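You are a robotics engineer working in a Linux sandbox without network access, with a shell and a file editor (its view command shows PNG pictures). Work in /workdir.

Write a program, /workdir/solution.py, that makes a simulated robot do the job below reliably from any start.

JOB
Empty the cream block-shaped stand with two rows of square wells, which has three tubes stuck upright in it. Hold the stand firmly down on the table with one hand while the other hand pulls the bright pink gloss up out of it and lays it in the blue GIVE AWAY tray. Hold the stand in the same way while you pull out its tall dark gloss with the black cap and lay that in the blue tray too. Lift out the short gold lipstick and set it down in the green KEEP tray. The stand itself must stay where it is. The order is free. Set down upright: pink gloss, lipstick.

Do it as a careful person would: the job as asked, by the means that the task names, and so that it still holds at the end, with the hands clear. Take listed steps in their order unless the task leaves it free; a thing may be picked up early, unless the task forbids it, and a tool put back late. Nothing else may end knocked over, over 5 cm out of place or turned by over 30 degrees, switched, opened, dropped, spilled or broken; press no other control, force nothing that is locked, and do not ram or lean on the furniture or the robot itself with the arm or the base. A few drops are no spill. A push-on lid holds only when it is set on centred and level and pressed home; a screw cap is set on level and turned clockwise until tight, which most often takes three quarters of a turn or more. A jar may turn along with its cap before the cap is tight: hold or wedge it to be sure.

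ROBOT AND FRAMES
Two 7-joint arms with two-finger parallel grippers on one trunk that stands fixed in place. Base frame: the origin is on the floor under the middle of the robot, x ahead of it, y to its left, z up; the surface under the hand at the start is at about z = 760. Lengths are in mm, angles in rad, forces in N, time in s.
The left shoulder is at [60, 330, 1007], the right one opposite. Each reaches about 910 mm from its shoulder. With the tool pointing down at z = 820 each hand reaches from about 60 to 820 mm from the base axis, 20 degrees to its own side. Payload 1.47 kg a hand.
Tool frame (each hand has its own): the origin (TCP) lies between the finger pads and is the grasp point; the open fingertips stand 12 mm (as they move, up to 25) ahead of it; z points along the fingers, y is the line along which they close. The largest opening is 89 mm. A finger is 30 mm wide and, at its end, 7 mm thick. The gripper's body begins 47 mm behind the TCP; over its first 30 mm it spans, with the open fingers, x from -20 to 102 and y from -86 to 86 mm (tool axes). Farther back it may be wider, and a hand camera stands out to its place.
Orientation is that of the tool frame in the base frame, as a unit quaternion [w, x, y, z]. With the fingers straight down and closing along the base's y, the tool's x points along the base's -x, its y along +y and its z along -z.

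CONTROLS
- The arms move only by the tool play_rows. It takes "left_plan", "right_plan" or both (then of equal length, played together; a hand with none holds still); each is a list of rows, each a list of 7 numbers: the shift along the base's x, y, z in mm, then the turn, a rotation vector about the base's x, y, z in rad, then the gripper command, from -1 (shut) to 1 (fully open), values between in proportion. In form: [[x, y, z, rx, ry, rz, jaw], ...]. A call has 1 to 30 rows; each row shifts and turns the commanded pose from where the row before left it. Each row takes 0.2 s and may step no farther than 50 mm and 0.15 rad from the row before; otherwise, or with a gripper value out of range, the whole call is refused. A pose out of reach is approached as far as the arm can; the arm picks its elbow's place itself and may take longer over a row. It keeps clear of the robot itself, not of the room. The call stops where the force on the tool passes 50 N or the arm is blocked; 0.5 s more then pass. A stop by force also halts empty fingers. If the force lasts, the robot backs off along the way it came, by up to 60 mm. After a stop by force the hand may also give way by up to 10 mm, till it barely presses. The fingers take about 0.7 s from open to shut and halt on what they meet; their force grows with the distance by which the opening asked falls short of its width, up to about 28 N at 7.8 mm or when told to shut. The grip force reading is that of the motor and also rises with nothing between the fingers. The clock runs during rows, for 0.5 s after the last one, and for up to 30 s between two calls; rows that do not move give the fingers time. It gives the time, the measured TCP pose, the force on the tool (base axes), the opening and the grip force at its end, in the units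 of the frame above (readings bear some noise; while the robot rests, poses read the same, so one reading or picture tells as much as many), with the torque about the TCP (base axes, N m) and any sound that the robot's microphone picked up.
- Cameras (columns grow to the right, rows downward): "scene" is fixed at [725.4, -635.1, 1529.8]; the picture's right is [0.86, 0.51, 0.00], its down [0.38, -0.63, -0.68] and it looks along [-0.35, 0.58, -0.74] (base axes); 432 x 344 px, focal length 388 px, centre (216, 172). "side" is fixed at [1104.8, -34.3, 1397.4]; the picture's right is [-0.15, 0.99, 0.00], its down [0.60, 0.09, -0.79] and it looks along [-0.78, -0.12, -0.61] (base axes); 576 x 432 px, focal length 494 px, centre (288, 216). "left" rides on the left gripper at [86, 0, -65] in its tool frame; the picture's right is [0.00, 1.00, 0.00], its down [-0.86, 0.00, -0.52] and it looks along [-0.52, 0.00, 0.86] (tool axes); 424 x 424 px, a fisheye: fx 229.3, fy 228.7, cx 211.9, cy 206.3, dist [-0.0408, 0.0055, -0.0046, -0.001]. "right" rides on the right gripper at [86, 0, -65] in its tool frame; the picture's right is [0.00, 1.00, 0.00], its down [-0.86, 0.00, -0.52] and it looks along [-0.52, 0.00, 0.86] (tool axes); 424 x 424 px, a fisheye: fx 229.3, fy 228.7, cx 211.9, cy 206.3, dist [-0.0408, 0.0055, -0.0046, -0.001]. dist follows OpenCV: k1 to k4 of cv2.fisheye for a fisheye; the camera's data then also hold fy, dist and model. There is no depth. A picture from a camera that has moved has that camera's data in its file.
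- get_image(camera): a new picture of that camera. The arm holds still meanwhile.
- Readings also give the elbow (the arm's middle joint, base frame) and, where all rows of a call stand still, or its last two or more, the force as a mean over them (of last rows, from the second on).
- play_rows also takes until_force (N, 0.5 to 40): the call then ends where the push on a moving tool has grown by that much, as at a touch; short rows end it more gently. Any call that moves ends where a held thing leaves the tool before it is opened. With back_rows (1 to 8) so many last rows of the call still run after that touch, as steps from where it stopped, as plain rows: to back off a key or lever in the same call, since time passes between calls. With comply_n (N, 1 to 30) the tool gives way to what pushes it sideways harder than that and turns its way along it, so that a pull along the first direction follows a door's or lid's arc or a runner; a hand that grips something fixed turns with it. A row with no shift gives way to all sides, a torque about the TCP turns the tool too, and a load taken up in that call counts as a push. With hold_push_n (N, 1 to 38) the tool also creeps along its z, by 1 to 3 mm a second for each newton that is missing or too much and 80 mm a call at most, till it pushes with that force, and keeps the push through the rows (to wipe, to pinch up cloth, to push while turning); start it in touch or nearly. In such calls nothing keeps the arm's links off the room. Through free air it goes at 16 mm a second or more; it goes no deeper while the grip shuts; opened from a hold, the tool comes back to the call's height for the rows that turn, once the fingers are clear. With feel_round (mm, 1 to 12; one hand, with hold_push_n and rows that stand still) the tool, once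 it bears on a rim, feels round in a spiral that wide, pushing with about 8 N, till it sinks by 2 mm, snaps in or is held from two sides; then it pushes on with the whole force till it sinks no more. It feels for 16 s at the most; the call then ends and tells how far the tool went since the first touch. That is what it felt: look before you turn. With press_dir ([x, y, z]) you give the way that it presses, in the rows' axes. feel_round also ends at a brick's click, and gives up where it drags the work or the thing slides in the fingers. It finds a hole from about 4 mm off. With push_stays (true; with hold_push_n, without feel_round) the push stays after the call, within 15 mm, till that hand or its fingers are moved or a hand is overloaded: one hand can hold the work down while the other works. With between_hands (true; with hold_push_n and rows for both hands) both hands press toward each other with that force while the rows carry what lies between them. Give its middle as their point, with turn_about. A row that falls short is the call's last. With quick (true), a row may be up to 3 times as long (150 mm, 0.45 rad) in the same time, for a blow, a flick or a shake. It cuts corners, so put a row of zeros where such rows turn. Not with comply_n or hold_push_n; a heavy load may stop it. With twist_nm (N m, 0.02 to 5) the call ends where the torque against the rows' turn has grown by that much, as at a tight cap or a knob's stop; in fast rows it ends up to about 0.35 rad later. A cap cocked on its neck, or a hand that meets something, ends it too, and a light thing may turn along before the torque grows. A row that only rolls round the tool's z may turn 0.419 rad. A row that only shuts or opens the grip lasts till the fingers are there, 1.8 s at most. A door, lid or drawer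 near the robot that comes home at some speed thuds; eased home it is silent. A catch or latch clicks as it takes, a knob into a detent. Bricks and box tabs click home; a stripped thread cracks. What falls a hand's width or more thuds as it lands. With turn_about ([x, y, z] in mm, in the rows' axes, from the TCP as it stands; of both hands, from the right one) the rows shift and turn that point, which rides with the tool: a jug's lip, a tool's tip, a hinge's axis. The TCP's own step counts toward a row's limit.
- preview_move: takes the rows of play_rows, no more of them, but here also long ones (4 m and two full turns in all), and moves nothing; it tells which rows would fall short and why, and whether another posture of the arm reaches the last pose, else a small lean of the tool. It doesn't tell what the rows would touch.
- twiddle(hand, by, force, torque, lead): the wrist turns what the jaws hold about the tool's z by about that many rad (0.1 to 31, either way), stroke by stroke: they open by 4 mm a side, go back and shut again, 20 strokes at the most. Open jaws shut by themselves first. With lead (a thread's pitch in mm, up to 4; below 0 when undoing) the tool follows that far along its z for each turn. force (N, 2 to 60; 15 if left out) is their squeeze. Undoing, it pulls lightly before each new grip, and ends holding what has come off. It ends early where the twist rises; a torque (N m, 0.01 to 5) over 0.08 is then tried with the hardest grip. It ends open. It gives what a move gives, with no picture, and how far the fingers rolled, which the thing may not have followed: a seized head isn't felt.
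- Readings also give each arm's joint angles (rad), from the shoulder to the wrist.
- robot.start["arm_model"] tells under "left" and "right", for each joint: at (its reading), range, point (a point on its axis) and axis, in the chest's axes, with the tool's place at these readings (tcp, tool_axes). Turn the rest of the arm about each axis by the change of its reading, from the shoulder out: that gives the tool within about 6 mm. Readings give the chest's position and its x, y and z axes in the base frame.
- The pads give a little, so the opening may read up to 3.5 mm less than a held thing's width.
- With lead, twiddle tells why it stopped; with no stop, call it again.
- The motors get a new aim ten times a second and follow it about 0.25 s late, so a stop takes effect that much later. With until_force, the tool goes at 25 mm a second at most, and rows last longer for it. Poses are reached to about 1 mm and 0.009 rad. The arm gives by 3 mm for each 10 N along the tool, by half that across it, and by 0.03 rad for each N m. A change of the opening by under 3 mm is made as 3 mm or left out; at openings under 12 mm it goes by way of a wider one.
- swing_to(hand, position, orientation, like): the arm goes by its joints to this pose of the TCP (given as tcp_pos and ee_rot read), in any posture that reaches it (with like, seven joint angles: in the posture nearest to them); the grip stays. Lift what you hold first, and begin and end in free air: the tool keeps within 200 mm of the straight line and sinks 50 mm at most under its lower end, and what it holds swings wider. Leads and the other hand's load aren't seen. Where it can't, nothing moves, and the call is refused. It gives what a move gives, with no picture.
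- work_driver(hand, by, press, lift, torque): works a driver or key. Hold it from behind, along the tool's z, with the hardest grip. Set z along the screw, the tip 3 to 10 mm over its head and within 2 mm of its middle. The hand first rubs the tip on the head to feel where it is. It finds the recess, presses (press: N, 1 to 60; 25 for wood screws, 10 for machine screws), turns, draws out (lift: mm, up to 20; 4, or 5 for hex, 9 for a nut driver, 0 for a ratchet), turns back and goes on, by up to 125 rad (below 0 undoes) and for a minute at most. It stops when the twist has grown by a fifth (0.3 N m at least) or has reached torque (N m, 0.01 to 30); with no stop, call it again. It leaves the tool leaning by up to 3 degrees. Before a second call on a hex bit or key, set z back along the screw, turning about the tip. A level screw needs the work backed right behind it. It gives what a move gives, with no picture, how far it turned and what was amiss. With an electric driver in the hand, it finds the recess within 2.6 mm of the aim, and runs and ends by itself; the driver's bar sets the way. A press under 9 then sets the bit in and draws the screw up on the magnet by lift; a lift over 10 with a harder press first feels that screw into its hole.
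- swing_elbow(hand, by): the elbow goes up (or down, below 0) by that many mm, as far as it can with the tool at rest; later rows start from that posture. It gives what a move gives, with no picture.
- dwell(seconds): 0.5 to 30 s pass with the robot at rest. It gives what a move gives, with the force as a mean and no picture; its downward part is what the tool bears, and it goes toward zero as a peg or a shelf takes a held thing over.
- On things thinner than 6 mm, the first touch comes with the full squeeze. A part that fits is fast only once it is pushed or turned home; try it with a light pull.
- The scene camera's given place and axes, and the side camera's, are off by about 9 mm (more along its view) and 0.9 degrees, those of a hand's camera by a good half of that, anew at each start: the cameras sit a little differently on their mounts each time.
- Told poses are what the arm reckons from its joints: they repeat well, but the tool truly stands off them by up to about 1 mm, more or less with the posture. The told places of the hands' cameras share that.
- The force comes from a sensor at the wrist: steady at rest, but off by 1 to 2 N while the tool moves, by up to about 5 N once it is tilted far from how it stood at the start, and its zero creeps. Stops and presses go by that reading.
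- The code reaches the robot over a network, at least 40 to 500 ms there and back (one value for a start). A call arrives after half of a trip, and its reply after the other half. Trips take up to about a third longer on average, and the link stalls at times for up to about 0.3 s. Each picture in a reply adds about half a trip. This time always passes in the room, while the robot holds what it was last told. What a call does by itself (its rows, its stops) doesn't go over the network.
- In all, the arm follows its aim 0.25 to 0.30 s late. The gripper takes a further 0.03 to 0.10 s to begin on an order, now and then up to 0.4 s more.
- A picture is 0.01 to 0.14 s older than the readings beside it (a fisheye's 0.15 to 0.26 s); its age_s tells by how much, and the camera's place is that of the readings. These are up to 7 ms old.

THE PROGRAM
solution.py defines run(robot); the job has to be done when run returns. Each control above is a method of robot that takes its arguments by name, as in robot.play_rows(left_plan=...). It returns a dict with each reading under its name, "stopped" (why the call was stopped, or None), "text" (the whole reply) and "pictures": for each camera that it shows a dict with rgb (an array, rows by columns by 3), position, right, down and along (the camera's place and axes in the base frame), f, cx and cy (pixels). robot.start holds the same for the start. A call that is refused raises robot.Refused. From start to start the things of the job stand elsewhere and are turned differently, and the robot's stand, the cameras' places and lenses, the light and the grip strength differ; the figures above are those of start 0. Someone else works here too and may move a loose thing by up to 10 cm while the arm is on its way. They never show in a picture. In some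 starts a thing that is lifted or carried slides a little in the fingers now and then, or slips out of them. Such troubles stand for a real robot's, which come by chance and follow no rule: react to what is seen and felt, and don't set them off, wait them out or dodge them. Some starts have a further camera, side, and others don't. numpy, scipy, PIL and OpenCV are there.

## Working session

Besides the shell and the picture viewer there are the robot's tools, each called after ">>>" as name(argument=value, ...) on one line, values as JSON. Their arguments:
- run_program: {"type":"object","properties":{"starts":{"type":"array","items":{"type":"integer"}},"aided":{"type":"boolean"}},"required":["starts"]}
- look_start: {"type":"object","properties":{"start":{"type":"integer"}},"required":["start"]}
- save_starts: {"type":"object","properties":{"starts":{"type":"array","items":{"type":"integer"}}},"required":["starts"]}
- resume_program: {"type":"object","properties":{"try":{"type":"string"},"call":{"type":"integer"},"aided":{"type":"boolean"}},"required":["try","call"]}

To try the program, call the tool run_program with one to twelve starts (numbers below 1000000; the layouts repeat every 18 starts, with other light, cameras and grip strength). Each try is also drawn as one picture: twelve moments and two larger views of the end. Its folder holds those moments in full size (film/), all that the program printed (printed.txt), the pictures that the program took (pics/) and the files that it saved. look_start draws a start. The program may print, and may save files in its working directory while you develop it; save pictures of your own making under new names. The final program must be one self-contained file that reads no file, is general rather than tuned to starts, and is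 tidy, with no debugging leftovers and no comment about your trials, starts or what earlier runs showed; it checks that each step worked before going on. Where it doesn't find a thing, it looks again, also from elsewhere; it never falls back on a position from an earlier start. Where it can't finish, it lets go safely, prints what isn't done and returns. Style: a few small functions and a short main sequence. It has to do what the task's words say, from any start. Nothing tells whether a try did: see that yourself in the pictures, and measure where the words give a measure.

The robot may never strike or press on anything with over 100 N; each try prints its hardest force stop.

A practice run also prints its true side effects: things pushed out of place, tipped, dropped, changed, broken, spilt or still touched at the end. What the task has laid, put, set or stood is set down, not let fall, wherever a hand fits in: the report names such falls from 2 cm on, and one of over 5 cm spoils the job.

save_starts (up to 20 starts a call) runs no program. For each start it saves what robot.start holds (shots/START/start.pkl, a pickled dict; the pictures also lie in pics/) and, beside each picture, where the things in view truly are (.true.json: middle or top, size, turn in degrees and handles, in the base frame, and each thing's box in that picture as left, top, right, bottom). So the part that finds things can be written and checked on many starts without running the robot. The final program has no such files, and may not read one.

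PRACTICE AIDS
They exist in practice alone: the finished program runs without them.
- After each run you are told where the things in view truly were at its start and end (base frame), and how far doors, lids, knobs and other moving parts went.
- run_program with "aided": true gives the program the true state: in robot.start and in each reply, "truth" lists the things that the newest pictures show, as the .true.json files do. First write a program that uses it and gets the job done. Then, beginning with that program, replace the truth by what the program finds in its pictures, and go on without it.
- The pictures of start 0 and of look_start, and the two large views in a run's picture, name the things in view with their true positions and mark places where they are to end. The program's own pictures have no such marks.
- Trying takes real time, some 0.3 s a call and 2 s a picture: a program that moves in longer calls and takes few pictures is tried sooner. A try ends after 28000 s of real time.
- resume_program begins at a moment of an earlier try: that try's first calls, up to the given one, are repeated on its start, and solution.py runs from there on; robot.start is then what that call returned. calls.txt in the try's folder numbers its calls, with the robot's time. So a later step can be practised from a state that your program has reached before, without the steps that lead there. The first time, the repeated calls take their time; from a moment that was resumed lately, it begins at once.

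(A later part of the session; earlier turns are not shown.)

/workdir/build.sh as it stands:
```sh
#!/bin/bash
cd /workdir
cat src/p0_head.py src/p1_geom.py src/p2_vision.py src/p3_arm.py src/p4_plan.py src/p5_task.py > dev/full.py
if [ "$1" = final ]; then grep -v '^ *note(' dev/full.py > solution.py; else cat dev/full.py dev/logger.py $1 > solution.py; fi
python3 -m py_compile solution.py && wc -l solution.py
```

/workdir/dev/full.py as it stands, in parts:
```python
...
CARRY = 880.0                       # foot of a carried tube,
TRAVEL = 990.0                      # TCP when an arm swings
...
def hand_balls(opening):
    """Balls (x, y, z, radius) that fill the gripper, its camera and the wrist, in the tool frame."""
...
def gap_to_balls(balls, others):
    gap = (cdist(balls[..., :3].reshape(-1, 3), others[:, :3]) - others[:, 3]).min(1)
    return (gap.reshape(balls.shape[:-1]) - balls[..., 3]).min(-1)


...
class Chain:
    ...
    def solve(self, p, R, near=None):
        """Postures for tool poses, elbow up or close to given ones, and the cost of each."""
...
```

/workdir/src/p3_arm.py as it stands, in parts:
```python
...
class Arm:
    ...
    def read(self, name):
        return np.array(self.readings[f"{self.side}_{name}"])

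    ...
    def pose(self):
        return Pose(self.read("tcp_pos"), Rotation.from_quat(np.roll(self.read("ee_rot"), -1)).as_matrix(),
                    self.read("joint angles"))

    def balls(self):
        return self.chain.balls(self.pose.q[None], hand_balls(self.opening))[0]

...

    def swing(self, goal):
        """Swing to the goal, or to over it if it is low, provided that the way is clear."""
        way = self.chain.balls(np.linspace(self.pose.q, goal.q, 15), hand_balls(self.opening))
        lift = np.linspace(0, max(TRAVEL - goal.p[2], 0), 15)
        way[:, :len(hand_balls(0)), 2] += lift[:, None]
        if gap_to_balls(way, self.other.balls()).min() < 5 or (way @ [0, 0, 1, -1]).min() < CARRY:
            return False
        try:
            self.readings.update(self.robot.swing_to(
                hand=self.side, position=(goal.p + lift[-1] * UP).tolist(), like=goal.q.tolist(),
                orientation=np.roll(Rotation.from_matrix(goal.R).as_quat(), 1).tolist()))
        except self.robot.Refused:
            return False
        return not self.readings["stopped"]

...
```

>>> run_program(starts=[2,3,4,5,6,7], aided=true)

```text
start 2: the program ran to its end; ended at 201 s after 140 calls; force stops 0; side effects: none; picture: runs/008_start2/film.png
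truly, at the start (base frame, mm): lipstick stand middle [565.0, -148.0, 778.0], turned -119.0 degrees; fuchsia lip gloss middle [543.0, -216.0, 794.0], turned -74.0 degrees; give away tray top [471.0, -380.0, 764.0], turned -79.0 degrees; berry lip gloss middle [611.0, -94.0, 796.0], turned -149.0 degrees; keep tray top [715.0, -70.0, 764.0], turned -90.0 degrees; scarlet lipstick cap middle [587.0, -80.0, 817.0], turned -139.0 degrees; berry lip gloss wand middle [611.0, -94.0, 815.0], turned -149.0 degrees; give away tray middle [471.0, -380.0, 774.0], turned -79.0 degrees; fuchsia lip gloss wand middle [543.0, -216.0, 812.0], turned -74.0 degrees; keep tray middle [715.0, -70.0, 774.0], turned -90.0 degrees
truly, at the end (base frame, mm): lipstick stand middle [565.0, -148.0, 778.0], turned -119.0 degrees; fuchsia lip gloss middle [543.0, -216.0, 794.0], turned -74.0 degrees; give away tray top [471.0, -380.0, 764.0], turned -79.0 degrees; berry lip gloss middle [611.0, -94.0, 796.0], turned -149.0 degrees; scarlet lipstick middle [716.0, -69.0, 779.0], turned -139.0 degrees; keep tray top [715.0, -70.0, 764.0], turned -90.0 degrees; give away tray middle [471.0, -380.0, 774.0], turned -79.0 degrees; fuchsia lip gloss wand middle [543.0, -216.0, 812.0], turned -74.0 degrees
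[37 55s] plan gold lipstick right 0.1
[47 71s] grip 18.7 [-0.1 -0.2  0.2] [-0.4  0.   0.1]
[55 88s] set down True [1.64 0.71 0.54] [-0.5  0.   0.5]
[61 96s] plan dark gloss right 0.38
[63 100s] SETBACK the left arm found no clear way
[99 146s] plan dark gloss right 0.38
[101 150s] SETBACK the left arm found no clear way
[137 196s] plan dark gloss right 0.38
[139 200s] SETBACK the left arm found no clear way
TRUTH end {'stand': (array([ 565., -148.,  778.]), -119.0, 0), 'pink': (array([ 543., -216.,  794.]), -74.0, 0), 'blue': (array([ 471., -380.,  774.]), -79.0, 0), 'dark': (array([611., -94., 796.]), -149.0, 0), 'green': (array([715., -70., 774.]), -90.0, 0), 'goldcap': (array([716., -69., 817.]), -139.0, 0), 'darkcap': (array([611., -94., 815.]), -149.0, 0), 'pinkcap': (array([ 543., -216.,  812.]), -74.0, 0), 'gold': (array([716., -69., 779.]), -139.0, 0)} cpu 7

start 3: the program ran to its end; ended at 205 s after 140 calls; force stops 0; side effects: none; picture: runs/008_start3/film.png
truly, at the start (base frame, mm): lipstick stand middle [454.0, -116.0, 778.0], turned -14.0 degrees; fuchsia lip gloss middle [525.0, -120.0, 794.0], turned 31.0 degrees; give away tray top [460.0, -289.0, 764.0], turned -164.0 degrees; berry lip gloss middle [390.0, -85.0, 796.0], turned -44.0 degrees; scarlet lipstick middle [383.0, -112.0, 779.0], turned -34.0 degrees; keep tray top [615.0, -70.0, 764.0], turned -90.0 degrees; berry lip gloss wand middle [390.0, -85.0, 815.0], turned -44.0 degrees; scarlet lipstick cap middle [383.0, -112.0, 817.0], turned -34.0 degrees; fuchsia lip gloss wand middle [525.0, -120.0, 812.0], turned 31.0 degrees; glass of water middle [600.0, -600.0, 806.0], turned -90.0 degrees; give away tray middle [460.0, -289.0, 774.0], turned -164.0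 degrees; makeup brush middle [660.0, -490.0, 776.0], turned -10.0 degrees; nude lip gloss wand middle [631.0, -234.0, 767.0], turned -174.0 degrees; keep tray middle [615.0, -70.0, 774.0], turned -90.0 degrees; nude lip gloss middle [629.0, -215.0, 767.0], turned -174.0 degrees; peach mini lip gloss middle [690.0, 113.0, 767.0], turned -39.0 degrees
truly, at the end (base frame, mm): lipstick stand middle [454.0, -116.0, 778.0], turned -14.0 degrees; fuchsia lip gloss middle [525.0, -120.0, 794.0], turned 31.0 degrees; give away tray top [460.0, -289.0, 764.0], turned -164.0 degrees; berry lip gloss middle [390.0, -85.0, 796.0], turned -44.0 degrees; scarlet lipstick middle [616.0, -72.0, 779.0], turned -35.0 degrees; keep tray top [615.0, -70.0, 764.0], turned -90.0 degrees; give away tray middle [460.0, -289.0, 774.0], turned -164.0 degrees; berry lip gloss wand middle [390.0, -85.0, 815.0], turned -44.0 degrees; glass of water middle [600.0, -600.0, 806.0], turned -90.0 degrees; fuchsia lip gloss wand middle [525.0, -120.0, 812.0], turned 31.0 degrees
[37 53s] plan gold lipstick right 0.0
[47 69s] grip 18.8 [0.  0.2 0.6] [0.2 0.3 0.2]
[55 86s] set down True [ 0.8  0.2 -1. ] [0.5 0.2 0.5]
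[61 96s] plan dark gloss right 0.42
[63 100s] SETBACK the left arm found no clear way
[99 147s] plan dark gloss right 0.42
[101 151s] SETBACK the left arm found no clear way
[137 199s] plan dark gloss right 0.42
[139 204s] SETBACK the left arm found no clear way
TRUTH end {'stand': (array([ 454., -116.,  778.]), -14.0, 0), 'pink': (array([ 525., -120.,  794.]), 31.0, 0), 'blue': (array([ 460., -289.,  774.]), -164.0, 0), 'dark': (array([390., -85., 796.]), -44.0, 0), 'gold': (array([616., -72., 779.]), -35.0, 0), 'green': (array([615., -70., 774.]), -90.0, 0), 'darkcap': (array([390., -85., 815.]), -44.0, 0), 'goldcap': (array([616., -72., 817.]), -35.0, 0), 'pinkcap': (array([ 525., -120.,  812.]), 31.0, 0)} cpu 7

start 4: the program ran to its end; ended at 252 s after 140 calls; force stops 0; side effects: none; picture: runs/008_start4/film.png
truly, at the start (base frame, mm): lipstick stand middle [525.0, 80.0, 778.0], turned -64.0 degrees; fuchsia lip gloss middle [569.0, 23.0, 794.0], turned -19.0 degrees; give away tray top [495.0, -250.0, 764.0], turned 18.0 degrees; berry lip gloss middle [507.0, 149.0, 796.0], turned -94.0 degrees; keep tray top [665.0, -20.0, 764.0], turned -90.0 degrees; give away tray middle [495.0, -250.0, 774.0], turned 18.0 degrees; berry lip gloss wand middle [507.0, 149.0, 815.0], turned -94.0 degrees; scarlet lipstick cap middle [481.0, 136.0, 817.0], turned -84.0 degrees; fuchsia lip gloss wand middle [569.0, 23.0, 812.0], turned -19.0 degrees; nude lip gloss middle [679.0, -165.0, 767.0], turned -174.0 degrees; nude lip gloss wand middle [681.0, -184.0, 767.0], turned -174.0 degrees; keep tray middle [665.0, -20.0, 774.0], turned -90.0 degrees; clear lip gloss wand middle [753.0, -171.0, 767.0], turned 176.0 degrees
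truly, at the end (base frame, mm): lipstick stand middle [525.0, 80.0, 778.0], turned -64.0 degrees; fuchsia lip gloss middle [569.0, 23.0, 794.0], turned -19.0 degrees; give away tray top [495.0, -250.0, 764.0], turned 18.0 degrees; berry lip gloss middle [507.0, 149.0, 796.0], turned -94.0 degrees; scarlet lipstick middle [667.0, -20.0, 779.0], turned -84.0 degrees; keep tray top [665.0, -20.0, 764.0], turned -90.0 degrees; give away tray middle [495.0, -250.0, 774.0], turned 18.0 degrees; berry lip gloss wand middle [507.0, 149.0, 815.0], turned -94.0 degrees; glass of water middle [650.0, -550.0, 806.0], turned -90.0 degrees
[37 64s] plan gold lipstick right 0.06
[47 81s] grip 18.9 [-0.7  0.1  1.4] [ 0.4 -0.1 -0.1]
[55 101s] set down True [ 0.84  0.79 -0.46] [ 0.2 -0.1 -0.2]
[61 110s] plan pink gloss right 0.19
[63 118s] SETBACK the left arm found no clear way
[99 176s] plan pink gloss right 0.19
[101 183s] SETBACK the left arm found no clear way
[137 242s] plan pink gloss right 0.19
[139 250s] SETBACK the left arm found no clear way
TRUTH end {'stand': (array([525.,  80., 778.]), -64.0, 0), 'pink': (array([569.,  23., 794.]), -19.0, 0), 'blue': (array([ 495., -250.,  774.]), 18.0, 0), 'dark': (array([507., 149., 796.]), -94.0, 0), 'green': (array([665., -20., 774.]), -90.0, 0), 'darkcap': (array([507., 149., 815.]), -94.0, 0), 'goldcap': (array([667., -20., 817.]), -84.0, 0), 'pinkcap': (array([569.,  23., 812.]), -19.0, 0), 'gold': (array([667., -20., 779.]), -84.0, 0)} cpu 17

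start 5: the program ran to its end; ended at 234 s after 117 calls; force stops 0; side effects: none; picture: runs/008_start5/film.png
truly, at the start (base frame, mm): lipstick stand middle [655.0, 122.0, 778.0], turned 120.0 degrees; fuchsia lip gloss middle [607.0, 175.0, 794.0], turned 165.0 degrees; give away tray top [469.0, -224.0, 764.0], turned -64.0 degrees; berry lip gloss middle [678.0, 54.0, 796.0], turned 90.0 degrees; keep tray top [715.0, -70.0, 764.0], turned -90.0 degrees; give away tray middle [469.0, -224.0, 774.0], turned -64.0 degrees; nude lip gloss middle [729.0, -215.0, 767.0], turned -174.0 degrees; nude lip gloss wand middle [731.0, -234.0, 767.0], turned -174.0 degrees; berry lip gloss wand middle [678.0, 54.0, 815.0], turned 90.0 degrees; keep tray middle [715.0, -70.0, 774.0], turned -90.0 degrees; cotton pad middle [803.0, 636.0, 763.0], its own corners [[771.0, 690.0, 763.0], [754.0, 608.0, 763.0], [835.0, 582.0, 763.0], [852.0, 666.0, 763.0]], 100% lying open
truly, at the end (base frame, mm): lipstick stand middle [655.0, 122.0, 778.0], turned 120.0 degrees; fuchsia lip gloss middle [607.0, 175.0, 794.0], turned 165.0 degrees; give away tray top [469.0, -224.0, 764.0], turned -64.0 degrees; berry lip gloss middle [678.0, 54.0, 796.0], turned 90.0 degrees; scarlet lipstick middle [703.0, 69.0, 779.0], turned 100.0 degrees; keep tray top [715.0, -70.0, 764.0], turned -90.0 degrees; give away tray middle [469.0, -224.0, 774.0], turned -64.0 degrees
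[37 62s] plan dark gloss right 0.91
[39 79s] SETBACK the left arm found no clear way
[76 138s] plan dark gloss right 0.91
[78 156s] SETBACK the left arm found no clear way
[114 215s] plan dark gloss right 0.91
[116 233s] SETBACK the left arm found no clear way
TRUTH end {'stand': (array([655., 122., 778.]), 120.0, 0), 'pink': (array([607., 175., 794.]), 165.0, 0), 'blue': (array([ 469., -224.,  774.]), -64.0, 0), 'dark': (array([678.,  54., 796.]), 90.0, 0), 'green': (array([715., -70., 774.]), -90.0, 0), 'darkcap': (array([678.,  54., 815.]), 90.0, 0), 'goldcap': (array([703.,  69., 817.]), 100.0, 0), 'gold': (array([703.,  69., 779.]), 100.0, 0), 'pinkcap': (array([607., 175., 812.]), 165.0, 0)} cpu 46

start 6: the program ran to its end; ended at 174 s after 117 calls; force stops 0; side effects: none; picture: runs/008_start6/film.png
truly, at the start (base frame, mm): lipstick stand middle [614.0, 147.0, 778.0], turned 154.0 degrees; fuchsia lip gloss middle [545.0, 165.0, 794.0], turned -161.0 degrees; give away tray top [493.0, -278.0, 764.0], turned -3.0 degrees; berry lip gloss middle [671.0, 104.0, 796.0], turned 124.0 degrees; scarlet lipstick middle [683.0, 129.0, 779.0], turned 134.0 degrees; keep tray top [715.0, -20.0, 764.0], turned -90.0 degrees; fuchsia lip gloss wand middle [545.0, 165.0, 812.0], turned -161.0 degrees; give away tray middle [493.0, -278.0, 774.0], turned -3.0 degrees; berry lip gloss wand middle [671.0, 104.0, 815.0], turned 124.0 degrees; scarlet lipstick cap middle [683.0, 129.0, 817.0], turned 134.0 degrees
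truly, at the end (base frame, mm): lipstick stand middle [614.0, 147.0, 778.0], turned 154.0 degrees; fuchsia lip gloss middle [545.0, 165.0, 794.0], turned -161.0 degrees; give away tray top [493.0, -278.0, 764.0], turned -3.0 degrees; berry lip gloss middle [671.0, 104.0, 796.0], turned 124.0 degrees; scarlet lipstick middle [683.0, 129.0, 779.0], turned 134.0 degrees; keep tray top [715.0, -20.0, 764.0], turned -90.0 degrees; give away tray middle [493.0, -278.0, 774.0], turned -3.0 degrees; fuchsia lip gloss wand middle [545.0, 165.0, 812.0], turned -161.0 degrees
[37 54s] plan pink gloss right 0.35
[39 60s] SETBACK the left arm found no clear way
[76 110s] plan pink gloss right 0.35
[78 116s] SETBACK the left arm found no clear way
[114 167s] plan pink gloss right 0.35
[116 172s] SETBACK the left arm found no clear way
TRUTH end {'stand': (array([614., 147., 778.]), 154.0, 0), 'pink': (array([545., 165., 794.]), -161.0, 0), 'blue': (array([ 493., -278.,  774.]), -3.0, 0), 'dark': (array([671., 104., 796.]), 124.0, 0), 'gold': (array([683., 129., 779.]), 134.0, 0), 'green': (array([715., -20., 774.]), -90.0, 0), 'pinkcap': (array([545., 165., 812.]), -161.0, 0), 'darkcap': (array([671., 104., 815.]), 124.0, 0), 'goldcap': (array([683., 129., 817.]), 134.0, 0)} cpu 10

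start 7: the program ran to its end; ended at 288 s after 147 calls; force stops 0; side effects: none; picture: runs/008_start7/film.png
truly, at the start (base frame, mm): lipstick stand middle [644.0, 176.0, 778.0], turned 115.0 degrees; fuchsia lip gloss middle [601.0, 233.0, 794.0], turned 160.0 degrees; give away tray top [522.0, -215.0, 764.0], turned 79.0 degrees; berry lip gloss middle [661.0, 107.0, 796.0], turned 85.0 degrees; scarlet lipstick middle [687.0, 119.0, 779.0], turned 95.0 degrees; keep tray top [665.0, -70.0, 764.0], turned -90.0 degrees; give away tray middle [522.0, -215.0, 774.0], turned 79.0 degrees; fuchsia lip gloss wand middle [601.0, 233.0, 812.0], turned 160.0 degrees; berry lip gloss wand middle [661.0, 107.0, 815.0], turned 85.0 degrees
truly, at the end (base frame, mm): lipstick stand middle [644.0, 176.0, 778.0], turned 115.0 degrees; fuchsia lip gloss middle [601.0, 233.0, 794.0], turned 160.0 degrees; give away tray top [522.0, -215.0, 764.0], turned 79.0 degrees; berry lip gloss middle [661.0, 107.0, 796.0], turned 85.0 degrees; scarlet lipstick middle [664.0, -71.0, 779.0], turned 36.0 degrees; keep tray top [665.0, -70.0, 764.0], turned -90.0 degrees; fuchsia lip gloss wand middle [601.0, 233.0, 812.0], turned 160.0 degrees; give away tray middle [522.0, -215.0, 774.0], turned 79.0 degrees
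[39 58s] plan gold lipstick left 1.01
[49 89s] grip 18.9 [ 0.1 -0.1  0. ] [ 0.3  0.1 -0.2]
[57 107s] set down True [-0.86 -0.79  0.44] [ 0.2  0.  -0.2]
[63 115s] plan dark gloss right 0.62
[65 137s] SETBACK the left arm found no clear way
[104 190s] plan dark gloss right 0.62
[106 213s] SETBACK the left arm found no clear way
[144 264s] plan dark gloss right 0.62
[146 286s] SETBACK the left arm found no clear way
TRUTH end {'stand': (array([644., 176., 778.]), 115.0, 0), 'pink': (array([601., 233., 794.]), 160.0, 0), 'blue': (array([ 522., -215.,  774.]), 79.0, 0), 'dark': (array([661., 107., 796.]), 85.0, 0), 'gold': (array([664., -71., 779.]), 36.0, 0), 'green': (array([665., -70., 774.]), -90.0, 0), 'pinkcap': (array([601., 233., 812.]), 160.0, 0), 'darkcap': (array([661., 107., 815.]), 85.0, 0), 'goldcap': (array([664., -71., 817.]), 36.0, 0)} cpu 76
```

```bash
cd /workdir && python3 - <<'EOF'
import re
s=open('src/p3_arm.py').read()
old=s[s.index("    def swing(self, goal):"):s.index("        except self.robot.Refused:")]
new='''    def swing(self, goal):
        """Swing to the goal, or to over it if it is low, provided that the way is clear."""
        p = np.r_[goal.p[:2], max(goal.p[2], TRAVEL)]
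        q = self.chain.solve(p[None], goal.R[None], goal.q[None])[0][0]
        way = self.chain.balls(np.linspace(self.pose.q, q, 15), hand_balls(self.opening))
        if gap_to_balls(way, self.other.balls()).min() < 5 or (way @ [0, 0, 1, -1]).min() < CARRY:
            return False
        try:
            self.readings.update(self.robot.swing_to(
                hand=self.side, position=p.tolist(), like=q.tolist(),
                orientation=np.roll(Rotation.from_matrix(goal.R).as_quat(), 1).tolist()))
'''
s=s.replace(old,new)
open('src/p3_arm.py','w').write(s)
EOF
./build.sh dev/truthy.py
```

```text
874 solution.py
```

>>> run_program(starts=[8,9,10,11,12,13], aided=true)

```text
start 8: the program ran to its end; ended at 389 s after 189 calls; force stops 0; side effects: stand is still touched; picture: runs/009_start8/film.png
truly, at the start (base frame, mm): lipstick stand middle [400.0, 151.0, 778.0], turned 118.0 degrees; fuchsia lip gloss middle [355.0, 206.0, 794.0], turned 163.0 degrees; give away tray top [459.0, -334.0, 764.0], turned 86.0 degrees; berry lip gloss middle [421.0, 83.0, 796.0], turned 88.0 degrees; keep tray top [551.0, 14.0, 764.0], turned -100.0 degrees; berry lip gloss wand middle [421.0, 83.0, 815.0], turned 88.0 degrees; scarlet lipstick cap middle [445.0, 96.0, 817.0], turned 98.0 degrees; fuchsia lip gloss wand middle [355.0, 206.0, 812.0], turned 163.0 degrees; give away tray middle [459.0, -334.0, 774.0], turned 86.0 degrees; keep tray middle [551.0, 14.0, 774.0], turned -100.0 degrees; nude lip gloss middle [629.0, -215.0, 767.0], turned -174.0 degrees; nude lip gloss wand middle [631.0, -234.0, 767.0], turned -174.0 degrees; peach mini lip gloss middle [690.0, 113.0, 767.0], turned -39.0 degrees; pink mini lip gloss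 middle [701.0, 103.0, 766.0], turned -39.0 degrees; clear lip gloss middle [704.0, -202.0, 767.0], turned 176.0 degrees; peach mini lip gloss wand middle [700.0, 125.0, 767.0], turned -39.0 degrees
truly, at the end (base frame, mm): lipstick stand middle [418.0, 157.0, 778.0], turned 120.0 degrees; fuchsia lip gloss middle [371.0, 211.0, 794.0], turned 165.0 degrees; give away tray top [459.0, -334.0, 764.0], turned 86.0 degrees; berry lip gloss middle [456.0, -376.0, 796.0], turned 88.0 degrees; scarlet lipstick middle [551.0, 15.0, 779.0], turned 98.0 degrees; keep tray top [551.0, 14.0, 764.0], turned -100.0 degrees; fuchsia lip gloss wand middle [371.0, 211.0, 812.0], turned 165.0 degrees; scarlet lipstick cap middle [551.0, 15.0, 817.0], turned 98.0 degrees; keep tray middle [551.0, 14.0, 774.0], turned -100.0 degrees; peach mini lip gloss middle [690.0, 113.0, 767.0], turned -39.0 degrees; berry lip gloss wand middle [456.0, -376.0, 815.0], turned 88.0 degrees; pink mini lip gloss middle [701.0, 103.0, 766.0], turned -39.0 degrees; peach mini lip gloss wand middle [700.0, 125.0, 767.0], turned -39.0 degrees; dusty rose lip gloss middle [719.0, 103.0, 767.0], turned -40.0 degrees; plum lip gloss middle [727.0, 88.0, 767.0], turned -40.0 degrees; slim lilac lip gloss middle [741.0, 86.0, 765.0], turned -41.0 degrees
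[37 68s] plan gold lipstick right 0.0
[47 86s] grip 18.8 [-0.1 -0.1  0. ] [ 0.2 -0.1 -0.1]
[55 106s] set down True [ 0.  -0.2 -1.6] [ 0.2 -0.4 -0.1]
[61 117s] plan dark gloss right 0.2
[68 135s] hold touch True [ 0.22  0.78 -0.58]
[78 155s] grip 14.8 [ 0.  -0.6 -0.1] [-2.2  0.4 19.9]
[86 178s] set down True [ 0.83  0.49 -0.06] [-0.6  0.  18.8]
[95 194s] plan pink gloss right 0.59
[100 208s] SETBACK the left hand did not get where it should (stopped in row 19 (left hand): the force on the tool changed by as much as was asked; the commanded pose now lies on the row's line, as far along as the tool got)
   TRUTH change 101 stand (array([403., 150., 778.]), 118.0, 0) -> (array([408., 151., 778.]), 117.0, 0)
[138 278s] plan pink gloss right 0.61
[144 302s] SETBACK the left hand did not get where it should (stopped in row 19 (left hand): the force on the tool changed by as much as was asked; the commanded pose now lies on the row's line, as far along as the tool got)
   TRUTH change 145 stand (array([408., 152., 778.]), 117.0, 0) -> (array([414., 154., 778.]), 119.0, 0)
[182 370s] plan pink gloss right 0.58
[188 387s] SETBACK the left hand did not get where it should (stopped in row 19 (left hand): the force on the tool changed by as much as was asked; the commanded pose now lies on the row's line, as far along as the tool got)
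   TRUTH change 189 stand (array([413., 154., 778.]), 119.0, 0) -> (array([418., 157., 778.]), 120.0, 0)
TRUTH end {'stand': (array([418., 157., 778.]), 120.0, 0), 'pink': (array([371., 211., 794.]), 165.0, 0), 'blue': (array([ 459., -334.,  774.]), 86.0, 0), 'dark': (array([ 456., -376.,  796.]), 88.0, 0), 'green': (array([551.,  14., 774.]), -100.0, 0), 'darkcap': (array([ 456., -376.,  815.]), 88.0, 0), 'goldcap': (array([551.,  15., 817.]), 98.0, 0), 'pinkcap': (array([371., 211., 812.]), 165.0, 0), 'gold': (array([551.,  15., 779.]), 98.0, 0)} cpu 19

start 9: the program ran to its end; ended at 240 s after 128 calls; force stops 0; side effects: none; picture: runs/009_start9/film.png
truly, at the start (base frame, mm): lipstick stand middle [418.0, 226.0, 778.0], turned 67.0 degrees; fuchsia lip gloss middle [433.0, 296.0, 794.0], turned 112.0 degrees; give away tray top [482.0, -308.0, 764.0], turned -43.0 degrees; berry lip gloss middle [377.0, 167.0, 796.0], turned 37.0 degrees; scarlet lipstick middle [403.0, 156.0, 779.0], turned 47.0 degrees; keep tray top [602.0, 17.0, 764.0], turned 112.0 degrees; berry lip gloss wand middle [377.0, 167.0, 815.0], turned 37.0 degrees; scarlet lipstick cap middle [403.0, 156.0, 817.0], turned 47.0 degrees; fuchsia lip gloss wand middle [433.0, 296.0, 812.0], turned 112.0 degrees; give away tray middle [482.0, -308.0, 774.0], turned -43.0 degrees; keep tray middle [602.0, 17.0, 774.0], turned 112.0 degrees
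truly, at the end (base frame, mm): lipstick stand middle [424.0, 222.0, 778.0], turned 67.0 degrees; fuchsia lip gloss middle [516.0, -342.0, 794.0], turned 112.0 degrees; give away tray top [482.0, -308.0, 764.0], turned -43.0 degrees; berry lip gloss middle [453.0, -280.0, 796.0], turned -18.0 degrees; scarlet lipstick middle [603.0, 18.0, 779.0], turned 46.0 degrees; keep tray top [602.0, 17.0, 764.0], turned 112.0 degrees; berry lip gloss wand middle [453.0, -280.0, 815.0], turned -18.0 degrees; fuchsia lip gloss wand middle [516.0, -342.0, 812.0], turned 112.0 degrees; give away tray middle [482.0, -308.0, 774.0], turned -43.0 degrees
[37 56s] plan gold lipstick right 0.04
[47 71s] grip 18.7 [0.1 0.3 0.1] [-0.2 -0.3 -0.2]
[55 89s] set down True [ 1.3  0.9 -0.1] [-0.1 -0.3 -0.2]
[61 98s] plan dark gloss right 0.25
[68 113s] hold touch True [ 0.75  0.3  -0.98]
[78 130s] grip 15.1 [-0.6 -0.2  0.1] [-2.8  0.2 19.7]
[86 150s] set down True [-0.64  0.96 -0.36] [-2.   0.  19.1]
[95 164s] plan pink gloss right 0.78
[101 186s] hold touch True [-0.17 -1.11 -0.56]
[111 204s] grip 15.7 [-0.5 -0.2 -0.4] [-1.2  2.3 19.1]
[119 225s] set down True [ 0.88 -0.33  0.94] [-1.1  0.1 20.6]
TRUTH end {'stand': (array([424., 222., 778.]), 67.0, 0), 'pink': (array([ 516., -342.,  794.]), 112.0, 0), 'blue': (array([ 482., -308.,  774.]), -43.0, 0), 'dark': (array([ 453., -280.,  796.]), -18.0, 0), 'gold': (array([603.,  18., 779.]), 46.0, 0), 'green': (array([602.,  17., 774.]), 112.0, 0), 'darkcap': (array([ 453., -280.,  815.]), -18.0, 0), 'goldcap': (array([603.,  18., 817.]), 46.0, 0), 'pinkcap': (array([ 516., -342.,  812.]), 112.0, 0)} cpu 13

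start 10: the program ran to its end; ended at 463 s after 197 calls; force stops 0; side effects: stand is still touched; picture: runs/009_start10/film.png
truly, at the start (base frame, mm): lipstick stand middle [520.0, -76.0, 778.0], turned 100.0 degrees; fuchsia lip gloss middle [494.0, -10.0, 794.0], turned 145.0 degrees; give away tray top [398.0, -223.0, 764.0], turned -91.0 degrees; berry lip gloss middle [519.0, -147.0, 796.0], turned 70.0 degrees; keep tray top [665.0, -120.0, 764.0], turned -90.0 degrees; fuchsia lip gloss wand middle [494.0, -10.0, 812.0], turned 145.0 degrees; give away tray middle [398.0, -223.0, 774.0], turned -91.0 degrees; berry lip gloss wand middle [519.0, -147.0, 815.0], turned 70.0 degrees; scarlet lipstick cap middle [546.0, -142.0, 817.0], turned 80.0 degrees; peach mini lip gloss middle [740.0, 63.0, 767.0], turned -39.0 degrees; pink mini lip gloss middle [751.0, 53.0, 766.0], turned -39.0 degrees; peach mini lip gloss wand middle [750.0, 75.0, 767.0], turned -39.0 degrees; keep tray middle [665.0, -120.0, 774.0], turned -90.0 degrees; pink mini lip gloss wand middle [759.0, 63.0, 766.0], turned -39.0 degrees; dusty rose lip gloss middle [769.0, 53.0, 767.0], turned -40.0 degrees; plum lip gloss middle [777.0, 38.0, 767.0], turned -40.0 degrees
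truly, at the end (base frame, mm): lipstick stand middle [530.0, -76.0, 778.0], turned 101.0 degrees; fuchsia lip gloss middle [503.0, -10.0, 794.0], turned 146.0 degrees; give away tray top [398.0, -223.0, 764.0], turned -91.0 degrees; berry lip gloss middle [398.0, -267.0, 796.0], turned 101.0 degrees; scarlet lipstick middle [665.0, -120.0, 779.0], turned 80.0 degrees; keep tray top [665.0, -120.0, 764.0], turned -90.0 degrees; fuchsia lip gloss wand middle [503.0, -10.0, 812.0], turned 146.0 degrees; scarlet lipstick cap middle [665.0, -120.0, 817.0], turned 80.0 degrees; keep tray middle [665.0, -120.0, 774.0], turned -90.0 degrees; give away tray middle [398.0, -223.0, 774.0], turned -91.0 degrees; berry lip gloss wand middle [398.0, -267.0, 815.0], turned 101.0 degrees; nude lip gloss middle [679.0, -265.0, 767.0], turned -174.0 degrees; slim cherry lipstick middle [770.0, -146.0, 766.0], turned -22.0 degrees; slim cherry lipstick cap middle [788.0, -101.0, 766.0], turned -22.0 degrees; nude lip gloss wand middle [681.0, -284.0, 767.0], turned -174.0 degrees; clear lip gloss middle [754.0, -252.0, 767.0], turned 176.0 degrees
[37 75s] plan gold lipstick right 0.01
[47 93s] grip 18.8 [ 0.  -0.3  0.3] [-0.3  0.1  0.2]
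[55 115s] set down True [ 0.1  0.4 -0.3] [-0.3 -0.2  0. ]
[61 126s] plan dark gloss right 0.36
[68 145s] hold touch True [ 0.13 -1.28 -0.68]
   TRUTH change 69 stand (array([520., -76., 778.]), 100.0, 0) -> (array([522., -78., 778.]), 100.0, 0)
[78 164s] grip 15.2 [-0.1 -0.1  0. ] [-2.3  1.5 19.9]
[86 185s] set down True [-0.54 -0.31 -0.46] [-1.3  0.7 19.6]
[95 204s] plan pink gloss left 0.67
[102 236s] hold touch True [ 1.27  1.39 -0.78]
   TRUTH change 103 stand (array([524., -79., 778.]), 100.0, 0) -> (array([526., -78., 778.]), 100.0, 0)
[105 241s] SETBACK the left arm found no clear way
[143 320s] plan pink gloss left 0.6
[149 350s] hold touch True [ 0.31 -1.35 -0.98]
   TRUTH change 150 stand (array([526., -78., 778.]), 100.0, 0) -> (array([528., -78., 778.]), 101.0, 0)
[151 354s] SETBACK the left arm found no clear way
[189 430s] plan pink gloss left 0.38
[195 459s] hold touch True [-0.61 -0.5  -0.78]
   TRUTH change 196 stand (array([528., -77., 778.]), 101.0, 0) -> (array([530., -76., 778.]), 101.0, 0)
[197 462s] SETBACK the left arm found no clear way
TRUTH end {'stand': (array([530., -76., 778.]), 101.0, 0), 'pink': (array([503., -10., 794.]), 146.0, 0), 'blue': (array([ 398., -223.,  774.]), -91.0, 0), 'dark': (array([ 398., -267.,  796.]), 101.0, 0), 'green': (array([ 665., -120.,  774.]), -90.0, 0), 'pinkcap': (array([503., -10., 812.]), 146.0, 0), 'darkcap': (array([ 398., -267.,  815.]), 101.0, 0), 'goldcap': (array([ 665., -120.,  817.]), 80.0, 0), 'gold': (array([ 665., -120.,  779.]), 80.0, 0)} cpu 47

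start 11: the program ran to its end; ended at 258 s after 130 calls; force stops 0; side effects: none; picture: runs/009_start11/film.png
truly, at the start (base frame, mm): lipstick stand middle [531.0, 309.0, 778.0], turned 31.0 degrees; fuchsia lip gloss middle [584.0, 357.0, 794.0], turned 76.0 degrees; give away tray top [424.0, -236.0, 764.0], turned 44.0 degrees; berry lip gloss middle [464.0, 285.0, 796.0], turned 1.0 degrees; keep tray top [598.0, -5.0, 764.0], turned -139.0 degrees; berry lip gloss wand middle [464.0, 285.0, 815.0], turned 1.0 degrees; scarlet lipstick cap middle [478.0, 261.0, 817.0], turned 11.0 degrees; fuchsia lip gloss wand middle [584.0, 357.0, 812.0], turned 76.0 degrees; give away tray middle [424.0, -236.0, 774.0], turned 44.0 degrees; keep tray middle [598.0, -5.0, 774.0], turned -139.0 degrees; nude lip gloss middle [679.0, -165.0, 767.0], turned -174.0 degrees; nude lip gloss wand middle [681.0, -184.0, 767.0], turned -174.0 degrees
truly, at the end (base frame, mm): lipstick stand middle [536.0, 308.0, 778.0], turned 31.0 degrees; fuchsia lip gloss middle [394.0, -265.0, 794.0], turned 106.0 degrees; give away tray top [424.0, -236.0, 764.0], turned 44.0 degrees; berry lip gloss middle [456.0, -208.0, 796.0], turned -30.0 degrees; scarlet lipstick middle [599.0, -5.0, 779.0], turned 11.0 degrees; keep tray top [598.0, -5.0, 764.0], turned -139.0 degrees; fuchsia lip gloss wand middle [394.0, -265.0, 812.0], turned 106.0 degrees; berry lip gloss wand middle [456.0, -208.0, 815.0], turned -30.0 degrees; give away tray middle [424.0, -236.0, 774.0], turned 44.0 degrees; glass of water middle [650.0, -550.0, 806.0], turned -90.0 degrees
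[39 55s] plan gold lipstick right 0.49
[49 72s] grip 18.7 [-1.1  1.   0. ] [-0.1  0.1  0.2]
[57 90s] set down True [0.9  0.63 0.44] [ 0.1 -0.1  0. ]
[63 98s] plan dark gloss right 0.8
[70 132s] hold touch True [ 0.02 -0.54 -0.48]
   TRUTH change 71 stand (array([531., 309., 778.]), 31.0, 0) -> (array([533., 309., 778.]), 31.0, 0)
[80 149s] grip 14.8 [ 0.   1.  -0.7] [-2.2 -0.2 19.1]
[88 170s] set down True [-0.22 -0.78  0.94] [-0.8  0.4 18.9]
[97 185s] plan pink gloss right 2.01
[103 204s] hold touch True [ 0.07 -0.04 -0.88]
[113 222s] grip 15.5 [-3.2  3.1  0.5] [-1.6  0.5 18.9]
[121 244s] set down True [ 0.86 -0.69 -2.19] [-0.4  0.1 20. ]
   TRUTH change 127 stand (array([538., 308., 778.]), 32.0, 0) -> (array([536., 308., 778.]), 31.0, 0)
TRUTH end {'stand': (array([536., 308., 778.]), 31.0, 0), 'pink': (array([ 394., -265.,  794.]), 106.0, 0), 'blue': (array([ 424., -236.,  774.]), 44.0, 0), 'dark': (array([ 456., -208.,  796.]), -30.0, 0), 'green': (array([598.,  -5., 774.]), -139.0, 0), 'darkcap': (array([ 456., -208.,  815.]), -30.0, 0), 'goldcap': (array([599.,  -5., 817.]), 11.0, 0), 'pinkcap': (array([ 394., -265.,  812.]), 106.0, 0), 'gold': (array([599.,  -5., 779.]), 11.0, 0)} cpu 29

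start 12: the program ran to its end; ended at 231 s after 128 calls; force stops 0; side effects: none; picture: runs/009_start12/film.png
truly, at the start (base frame, mm): lipstick stand middle [416.0, 220.0, 778.0], turned 8.0 degrees; fuchsia lip gloss middle [483.0, 244.0, 794.0], turned 53.0 degrees; give away tray top [507.0, -238.0, 764.0], turned -16.0 degrees; berry lip gloss middle [345.0, 224.0, 796.0], turned -22.0 degrees; keep tray top [615.0, -20.0, 764.0], turned -90.0 degrees; berry lip gloss wand middle [345.0, 224.0, 815.0], turned -22.0 degrees; fuchsia lip gloss wand middle [483.0, 244.0, 812.0], turned 53.0 degrees; scarlet lipstick cap middle [349.0, 196.0, 817.0], turned -12.0 degrees; give away tray middle [507.0, -238.0, 774.0], turned -16.0 degrees; peach mini lip gloss middle [690.0, 163.0, 767.0], turned -39.0 degrees; pink mini lip gloss middle [701.0, 153.0, 766.0], turned -39.0 degrees; peach mini lip gloss wand middle [700.0, 175.0, 767.0], turned -39.0 degrees; keep tray middle [615.0, -20.0, 774.0], turned -90.0 degrees; pink mini lip gloss wand middle [709.0, 163.0, 766.0], turned -39.0 degrees; dusty rose lip gloss middle [719.0, 153.0, 767.0], turned -40.0 degrees; nude lip gloss middle [629.0, -165.0, 767.0], turned -174.0 degrees
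truly, at the end (base frame, mm): lipstick stand middle [420.0, 217.0, 778.0], turned 9.0 degrees; fuchsia lip gloss middle [468.0, -228.0, 794.0], turned 55.0 degrees; give away tray top [507.0, -238.0, 764.0], turned -16.0 degrees; berry lip gloss middle [549.0, -250.0, 796.0], turned -52.0 degrees; scarlet lipstick middle [616.0, -19.0, 779.0], turned -12.0 degrees; keep tray top [615.0, -20.0, 764.0], turned -90.0 degrees; fuchsia lip gloss wand middle [468.0, -228.0, 812.0], turned 55.0 degrees; berry lip gloss wand middle [549.0, -250.0, 815.0], turned -52.0 degrees; give away tray middle [507.0, -238.0, 774.0], turned -16.0 degrees; glass of water middle [600.0, -550.0, 806.0], turned -90.0 degrees
[37 55s] plan gold lipstick right 0.03
[47 71s] grip 18.8 [ 0.  -0.1 -0.1] [ 0.1 -0.1 -0.1]
[55 90s] set down True [ 0.7  1.  -0.4] [ 0.  -0.1  0. ]
[61 99s] plan dark gloss right 0.52
[68 114s] hold touch True [0.19 0.91 8.69]
[78 132s] grip 15.2 [-0.2 -0.1  0.9] [-0.9 -0.3 19. ]
[86 152s] set down True [ 0.37  0.08 -0.16] [-1.1 -0.3 19.8]
[95 166s] plan pink gloss right 0.39
[101 180s] hold touch True [ 0.9   0.42 -0.88]
   TRUTH change 102 stand (array([417., 220., 778.]), 8.0, 0) -> (array([419., 219., 778.]), 8.0, 0)
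[111 197s] grip 15.6 [-0.4 -0.2  0.1] [-2.1  3.3 21.3]
[119 217s] set down True [ 0.87 -0.39  0.34] [-1.1  1.4 20.4]
TRUTH end {'stand': (array([420., 217., 778.]), 9.0, 0), 'pink': (array([ 468., -228.,  794.]), 55.0, 0), 'blue': (array([ 507., -238.,  774.]), -16.0, 0), 'dark': (array([ 549., -250.,  796.]), -52.0, 0), 'green': (array([615., -20., 774.]), -90.0, 0), 'darkcap': (array([ 549., -250.,  815.]), -52.0, 0), 'pinkcap': (array([ 468., -228.,  812.]), 55.0, 0), 'goldcap': (array([616., -19., 817.]), -12.0, 0), 'gold': (array([616., -19., 779.]), -12.0, 0)} cpu 6

start 13: the program ran to its end; ended at 280 s after 128 calls; force stops 0; side effects: none; picture: runs/009_start13/film.png
truly, at the start (base frame, mm): lipstick stand middle [408.0, -133.0, 778.0], turned -84.0 degrees; fuchsia lip gloss middle [429.0, -201.0, 794.0], turned -39.0 degrees; give away tray top [491.0, -322.0, 764.0], turned 87.0 degrees; berry lip gloss middle [415.0, -62.0, 796.0], turned -114.0 degrees; keep tray top [615.0, -70.0, 764.0], turned -90.0 degrees; berry lip gloss wand middle [415.0, -62.0, 815.0], turned -114.0 degrees; fuchsia lip gloss wand middle [429.0, -201.0, 812.0], turned -39.0 degrees; scarlet lipstick cap middle [387.0, -65.0, 817.0], turned -104.0 degrees; give away tray middle [491.0, -322.0, 774.0], turned 87.0 degrees; keep tray middle [615.0, -70.0, 774.0], turned -90.0 degrees; nude lip gloss wand middle [631.0, -234.0, 767.0], turned -174.0 degrees; nude lip gloss middle [629.0, -215.0, 767.0], turned -174.0 degrees; peach mini lip gloss middle [690.0, 113.0, 767.0], turned -39.0 degrees; pink mini lip gloss middle [701.0, 104.0, 766.0], turned -39.0 degrees; glass of water middle [600.0, -600.0, 806.0], turned -90.0 degrees; clear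 lip gloss wand middle [703.0, -221.0, 767.0], turned 176.0 degrees
truly, at the end (base frame, mm): lipstick stand middle [412.0, -143.0, 778.0], turned -84.0 degrees; fuchsia lip gloss middle [498.0, -289.0, 794.0], turned -40.0 degrees; give away tray top [491.0, -322.0, 764.0], turned 87.0 degrees; berry lip gloss middle [488.0, -368.0, 796.0], turned -113.0 degrees; scarlet lipstick middle [616.0, -70.0, 779.0], turned -134.0 degrees; keep tray top [615.0, -70.0, 764.0], turned -90.0 degrees; berry lip gloss wand middle [488.0, -368.0, 815.0], turned -113.0 degrees; fuchsia lip gloss wand middle [498.0, -289.0, 812.0], turned -40.0 degrees; give away tray middle [491.0, -322.0, 774.0], turned 87.0 degrees; glass of water middle [600.0, -600.0, 806.0], turned -90.0 degrees
[37 71s] plan gold lipstick right 0.03
[47 91s] grip 18.8 [-0.2  0.1  0.5] [ 0.2 -0.1 -0.2]
[55 113s] set down True [ 0.4  0.1 -0.4] [-0.3  0.  -0.2]
[61 124s] plan dark gloss right 0.41
[68 143s] hold touch True [0.58 0.15 0.54]
   TRUTH change 69 stand (array([ 408., -133.,  778.]), -84.0, 0) -> (array([ 410., -136.,  778.]), -84.0, 0)
[78 166s] grip 15.2 [-0.2  0.   0.2] [-0.8  2.4 18.7]
[86 188s] set down True [-0.3  -1.3  -1.36] [ 0.   1.3 19.7]
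   TRUTH change 92 stand (array([ 411., -138.,  778.]), -84.0, 0) -> (array([ 409., -137.,  778.]), -84.0, 0)
[95 205s] plan pink gloss right 0.11
[101 223s] hold touch True [-0.48  0.65  0.08]
   TRUTH change 102 stand (array([ 410., -138.,  778.]), -84.0, 0) -> (array([ 411., -141.,  778.]), -84.0, 0)
[111 241s] grip 15.6 [-0.7  0.1  0.7] [-1.4  2.7 18.6]
[119 261s] set down True [-0.59 -0.1   0.14] [-0.2  1.1 18.9]
TRUTH end {'stand': (array([ 412., -143.,  778.]), -84.0, 0), 'pink': (array([ 498., -289.,  794.]), -40.0, 0), 'blue': (array([ 491., -322.,  774.]), 87.0, 0), 'dark': (array([ 488., -368.,  796.]), -113.0, 0), 'green': (array([615., -70., 774.]), -90.0, 0), 'darkcap': (array([ 488., -368.,  815.]), -113.0, 0), 'pinkcap': (array([ 498., -289.,  812.]), -40.0, 0), 'goldcap': (array([616., -70., 817.]), -134.0, 0), 'gold': (array([616., -70., 779.]), -134.0, 0)} cpu 6
```

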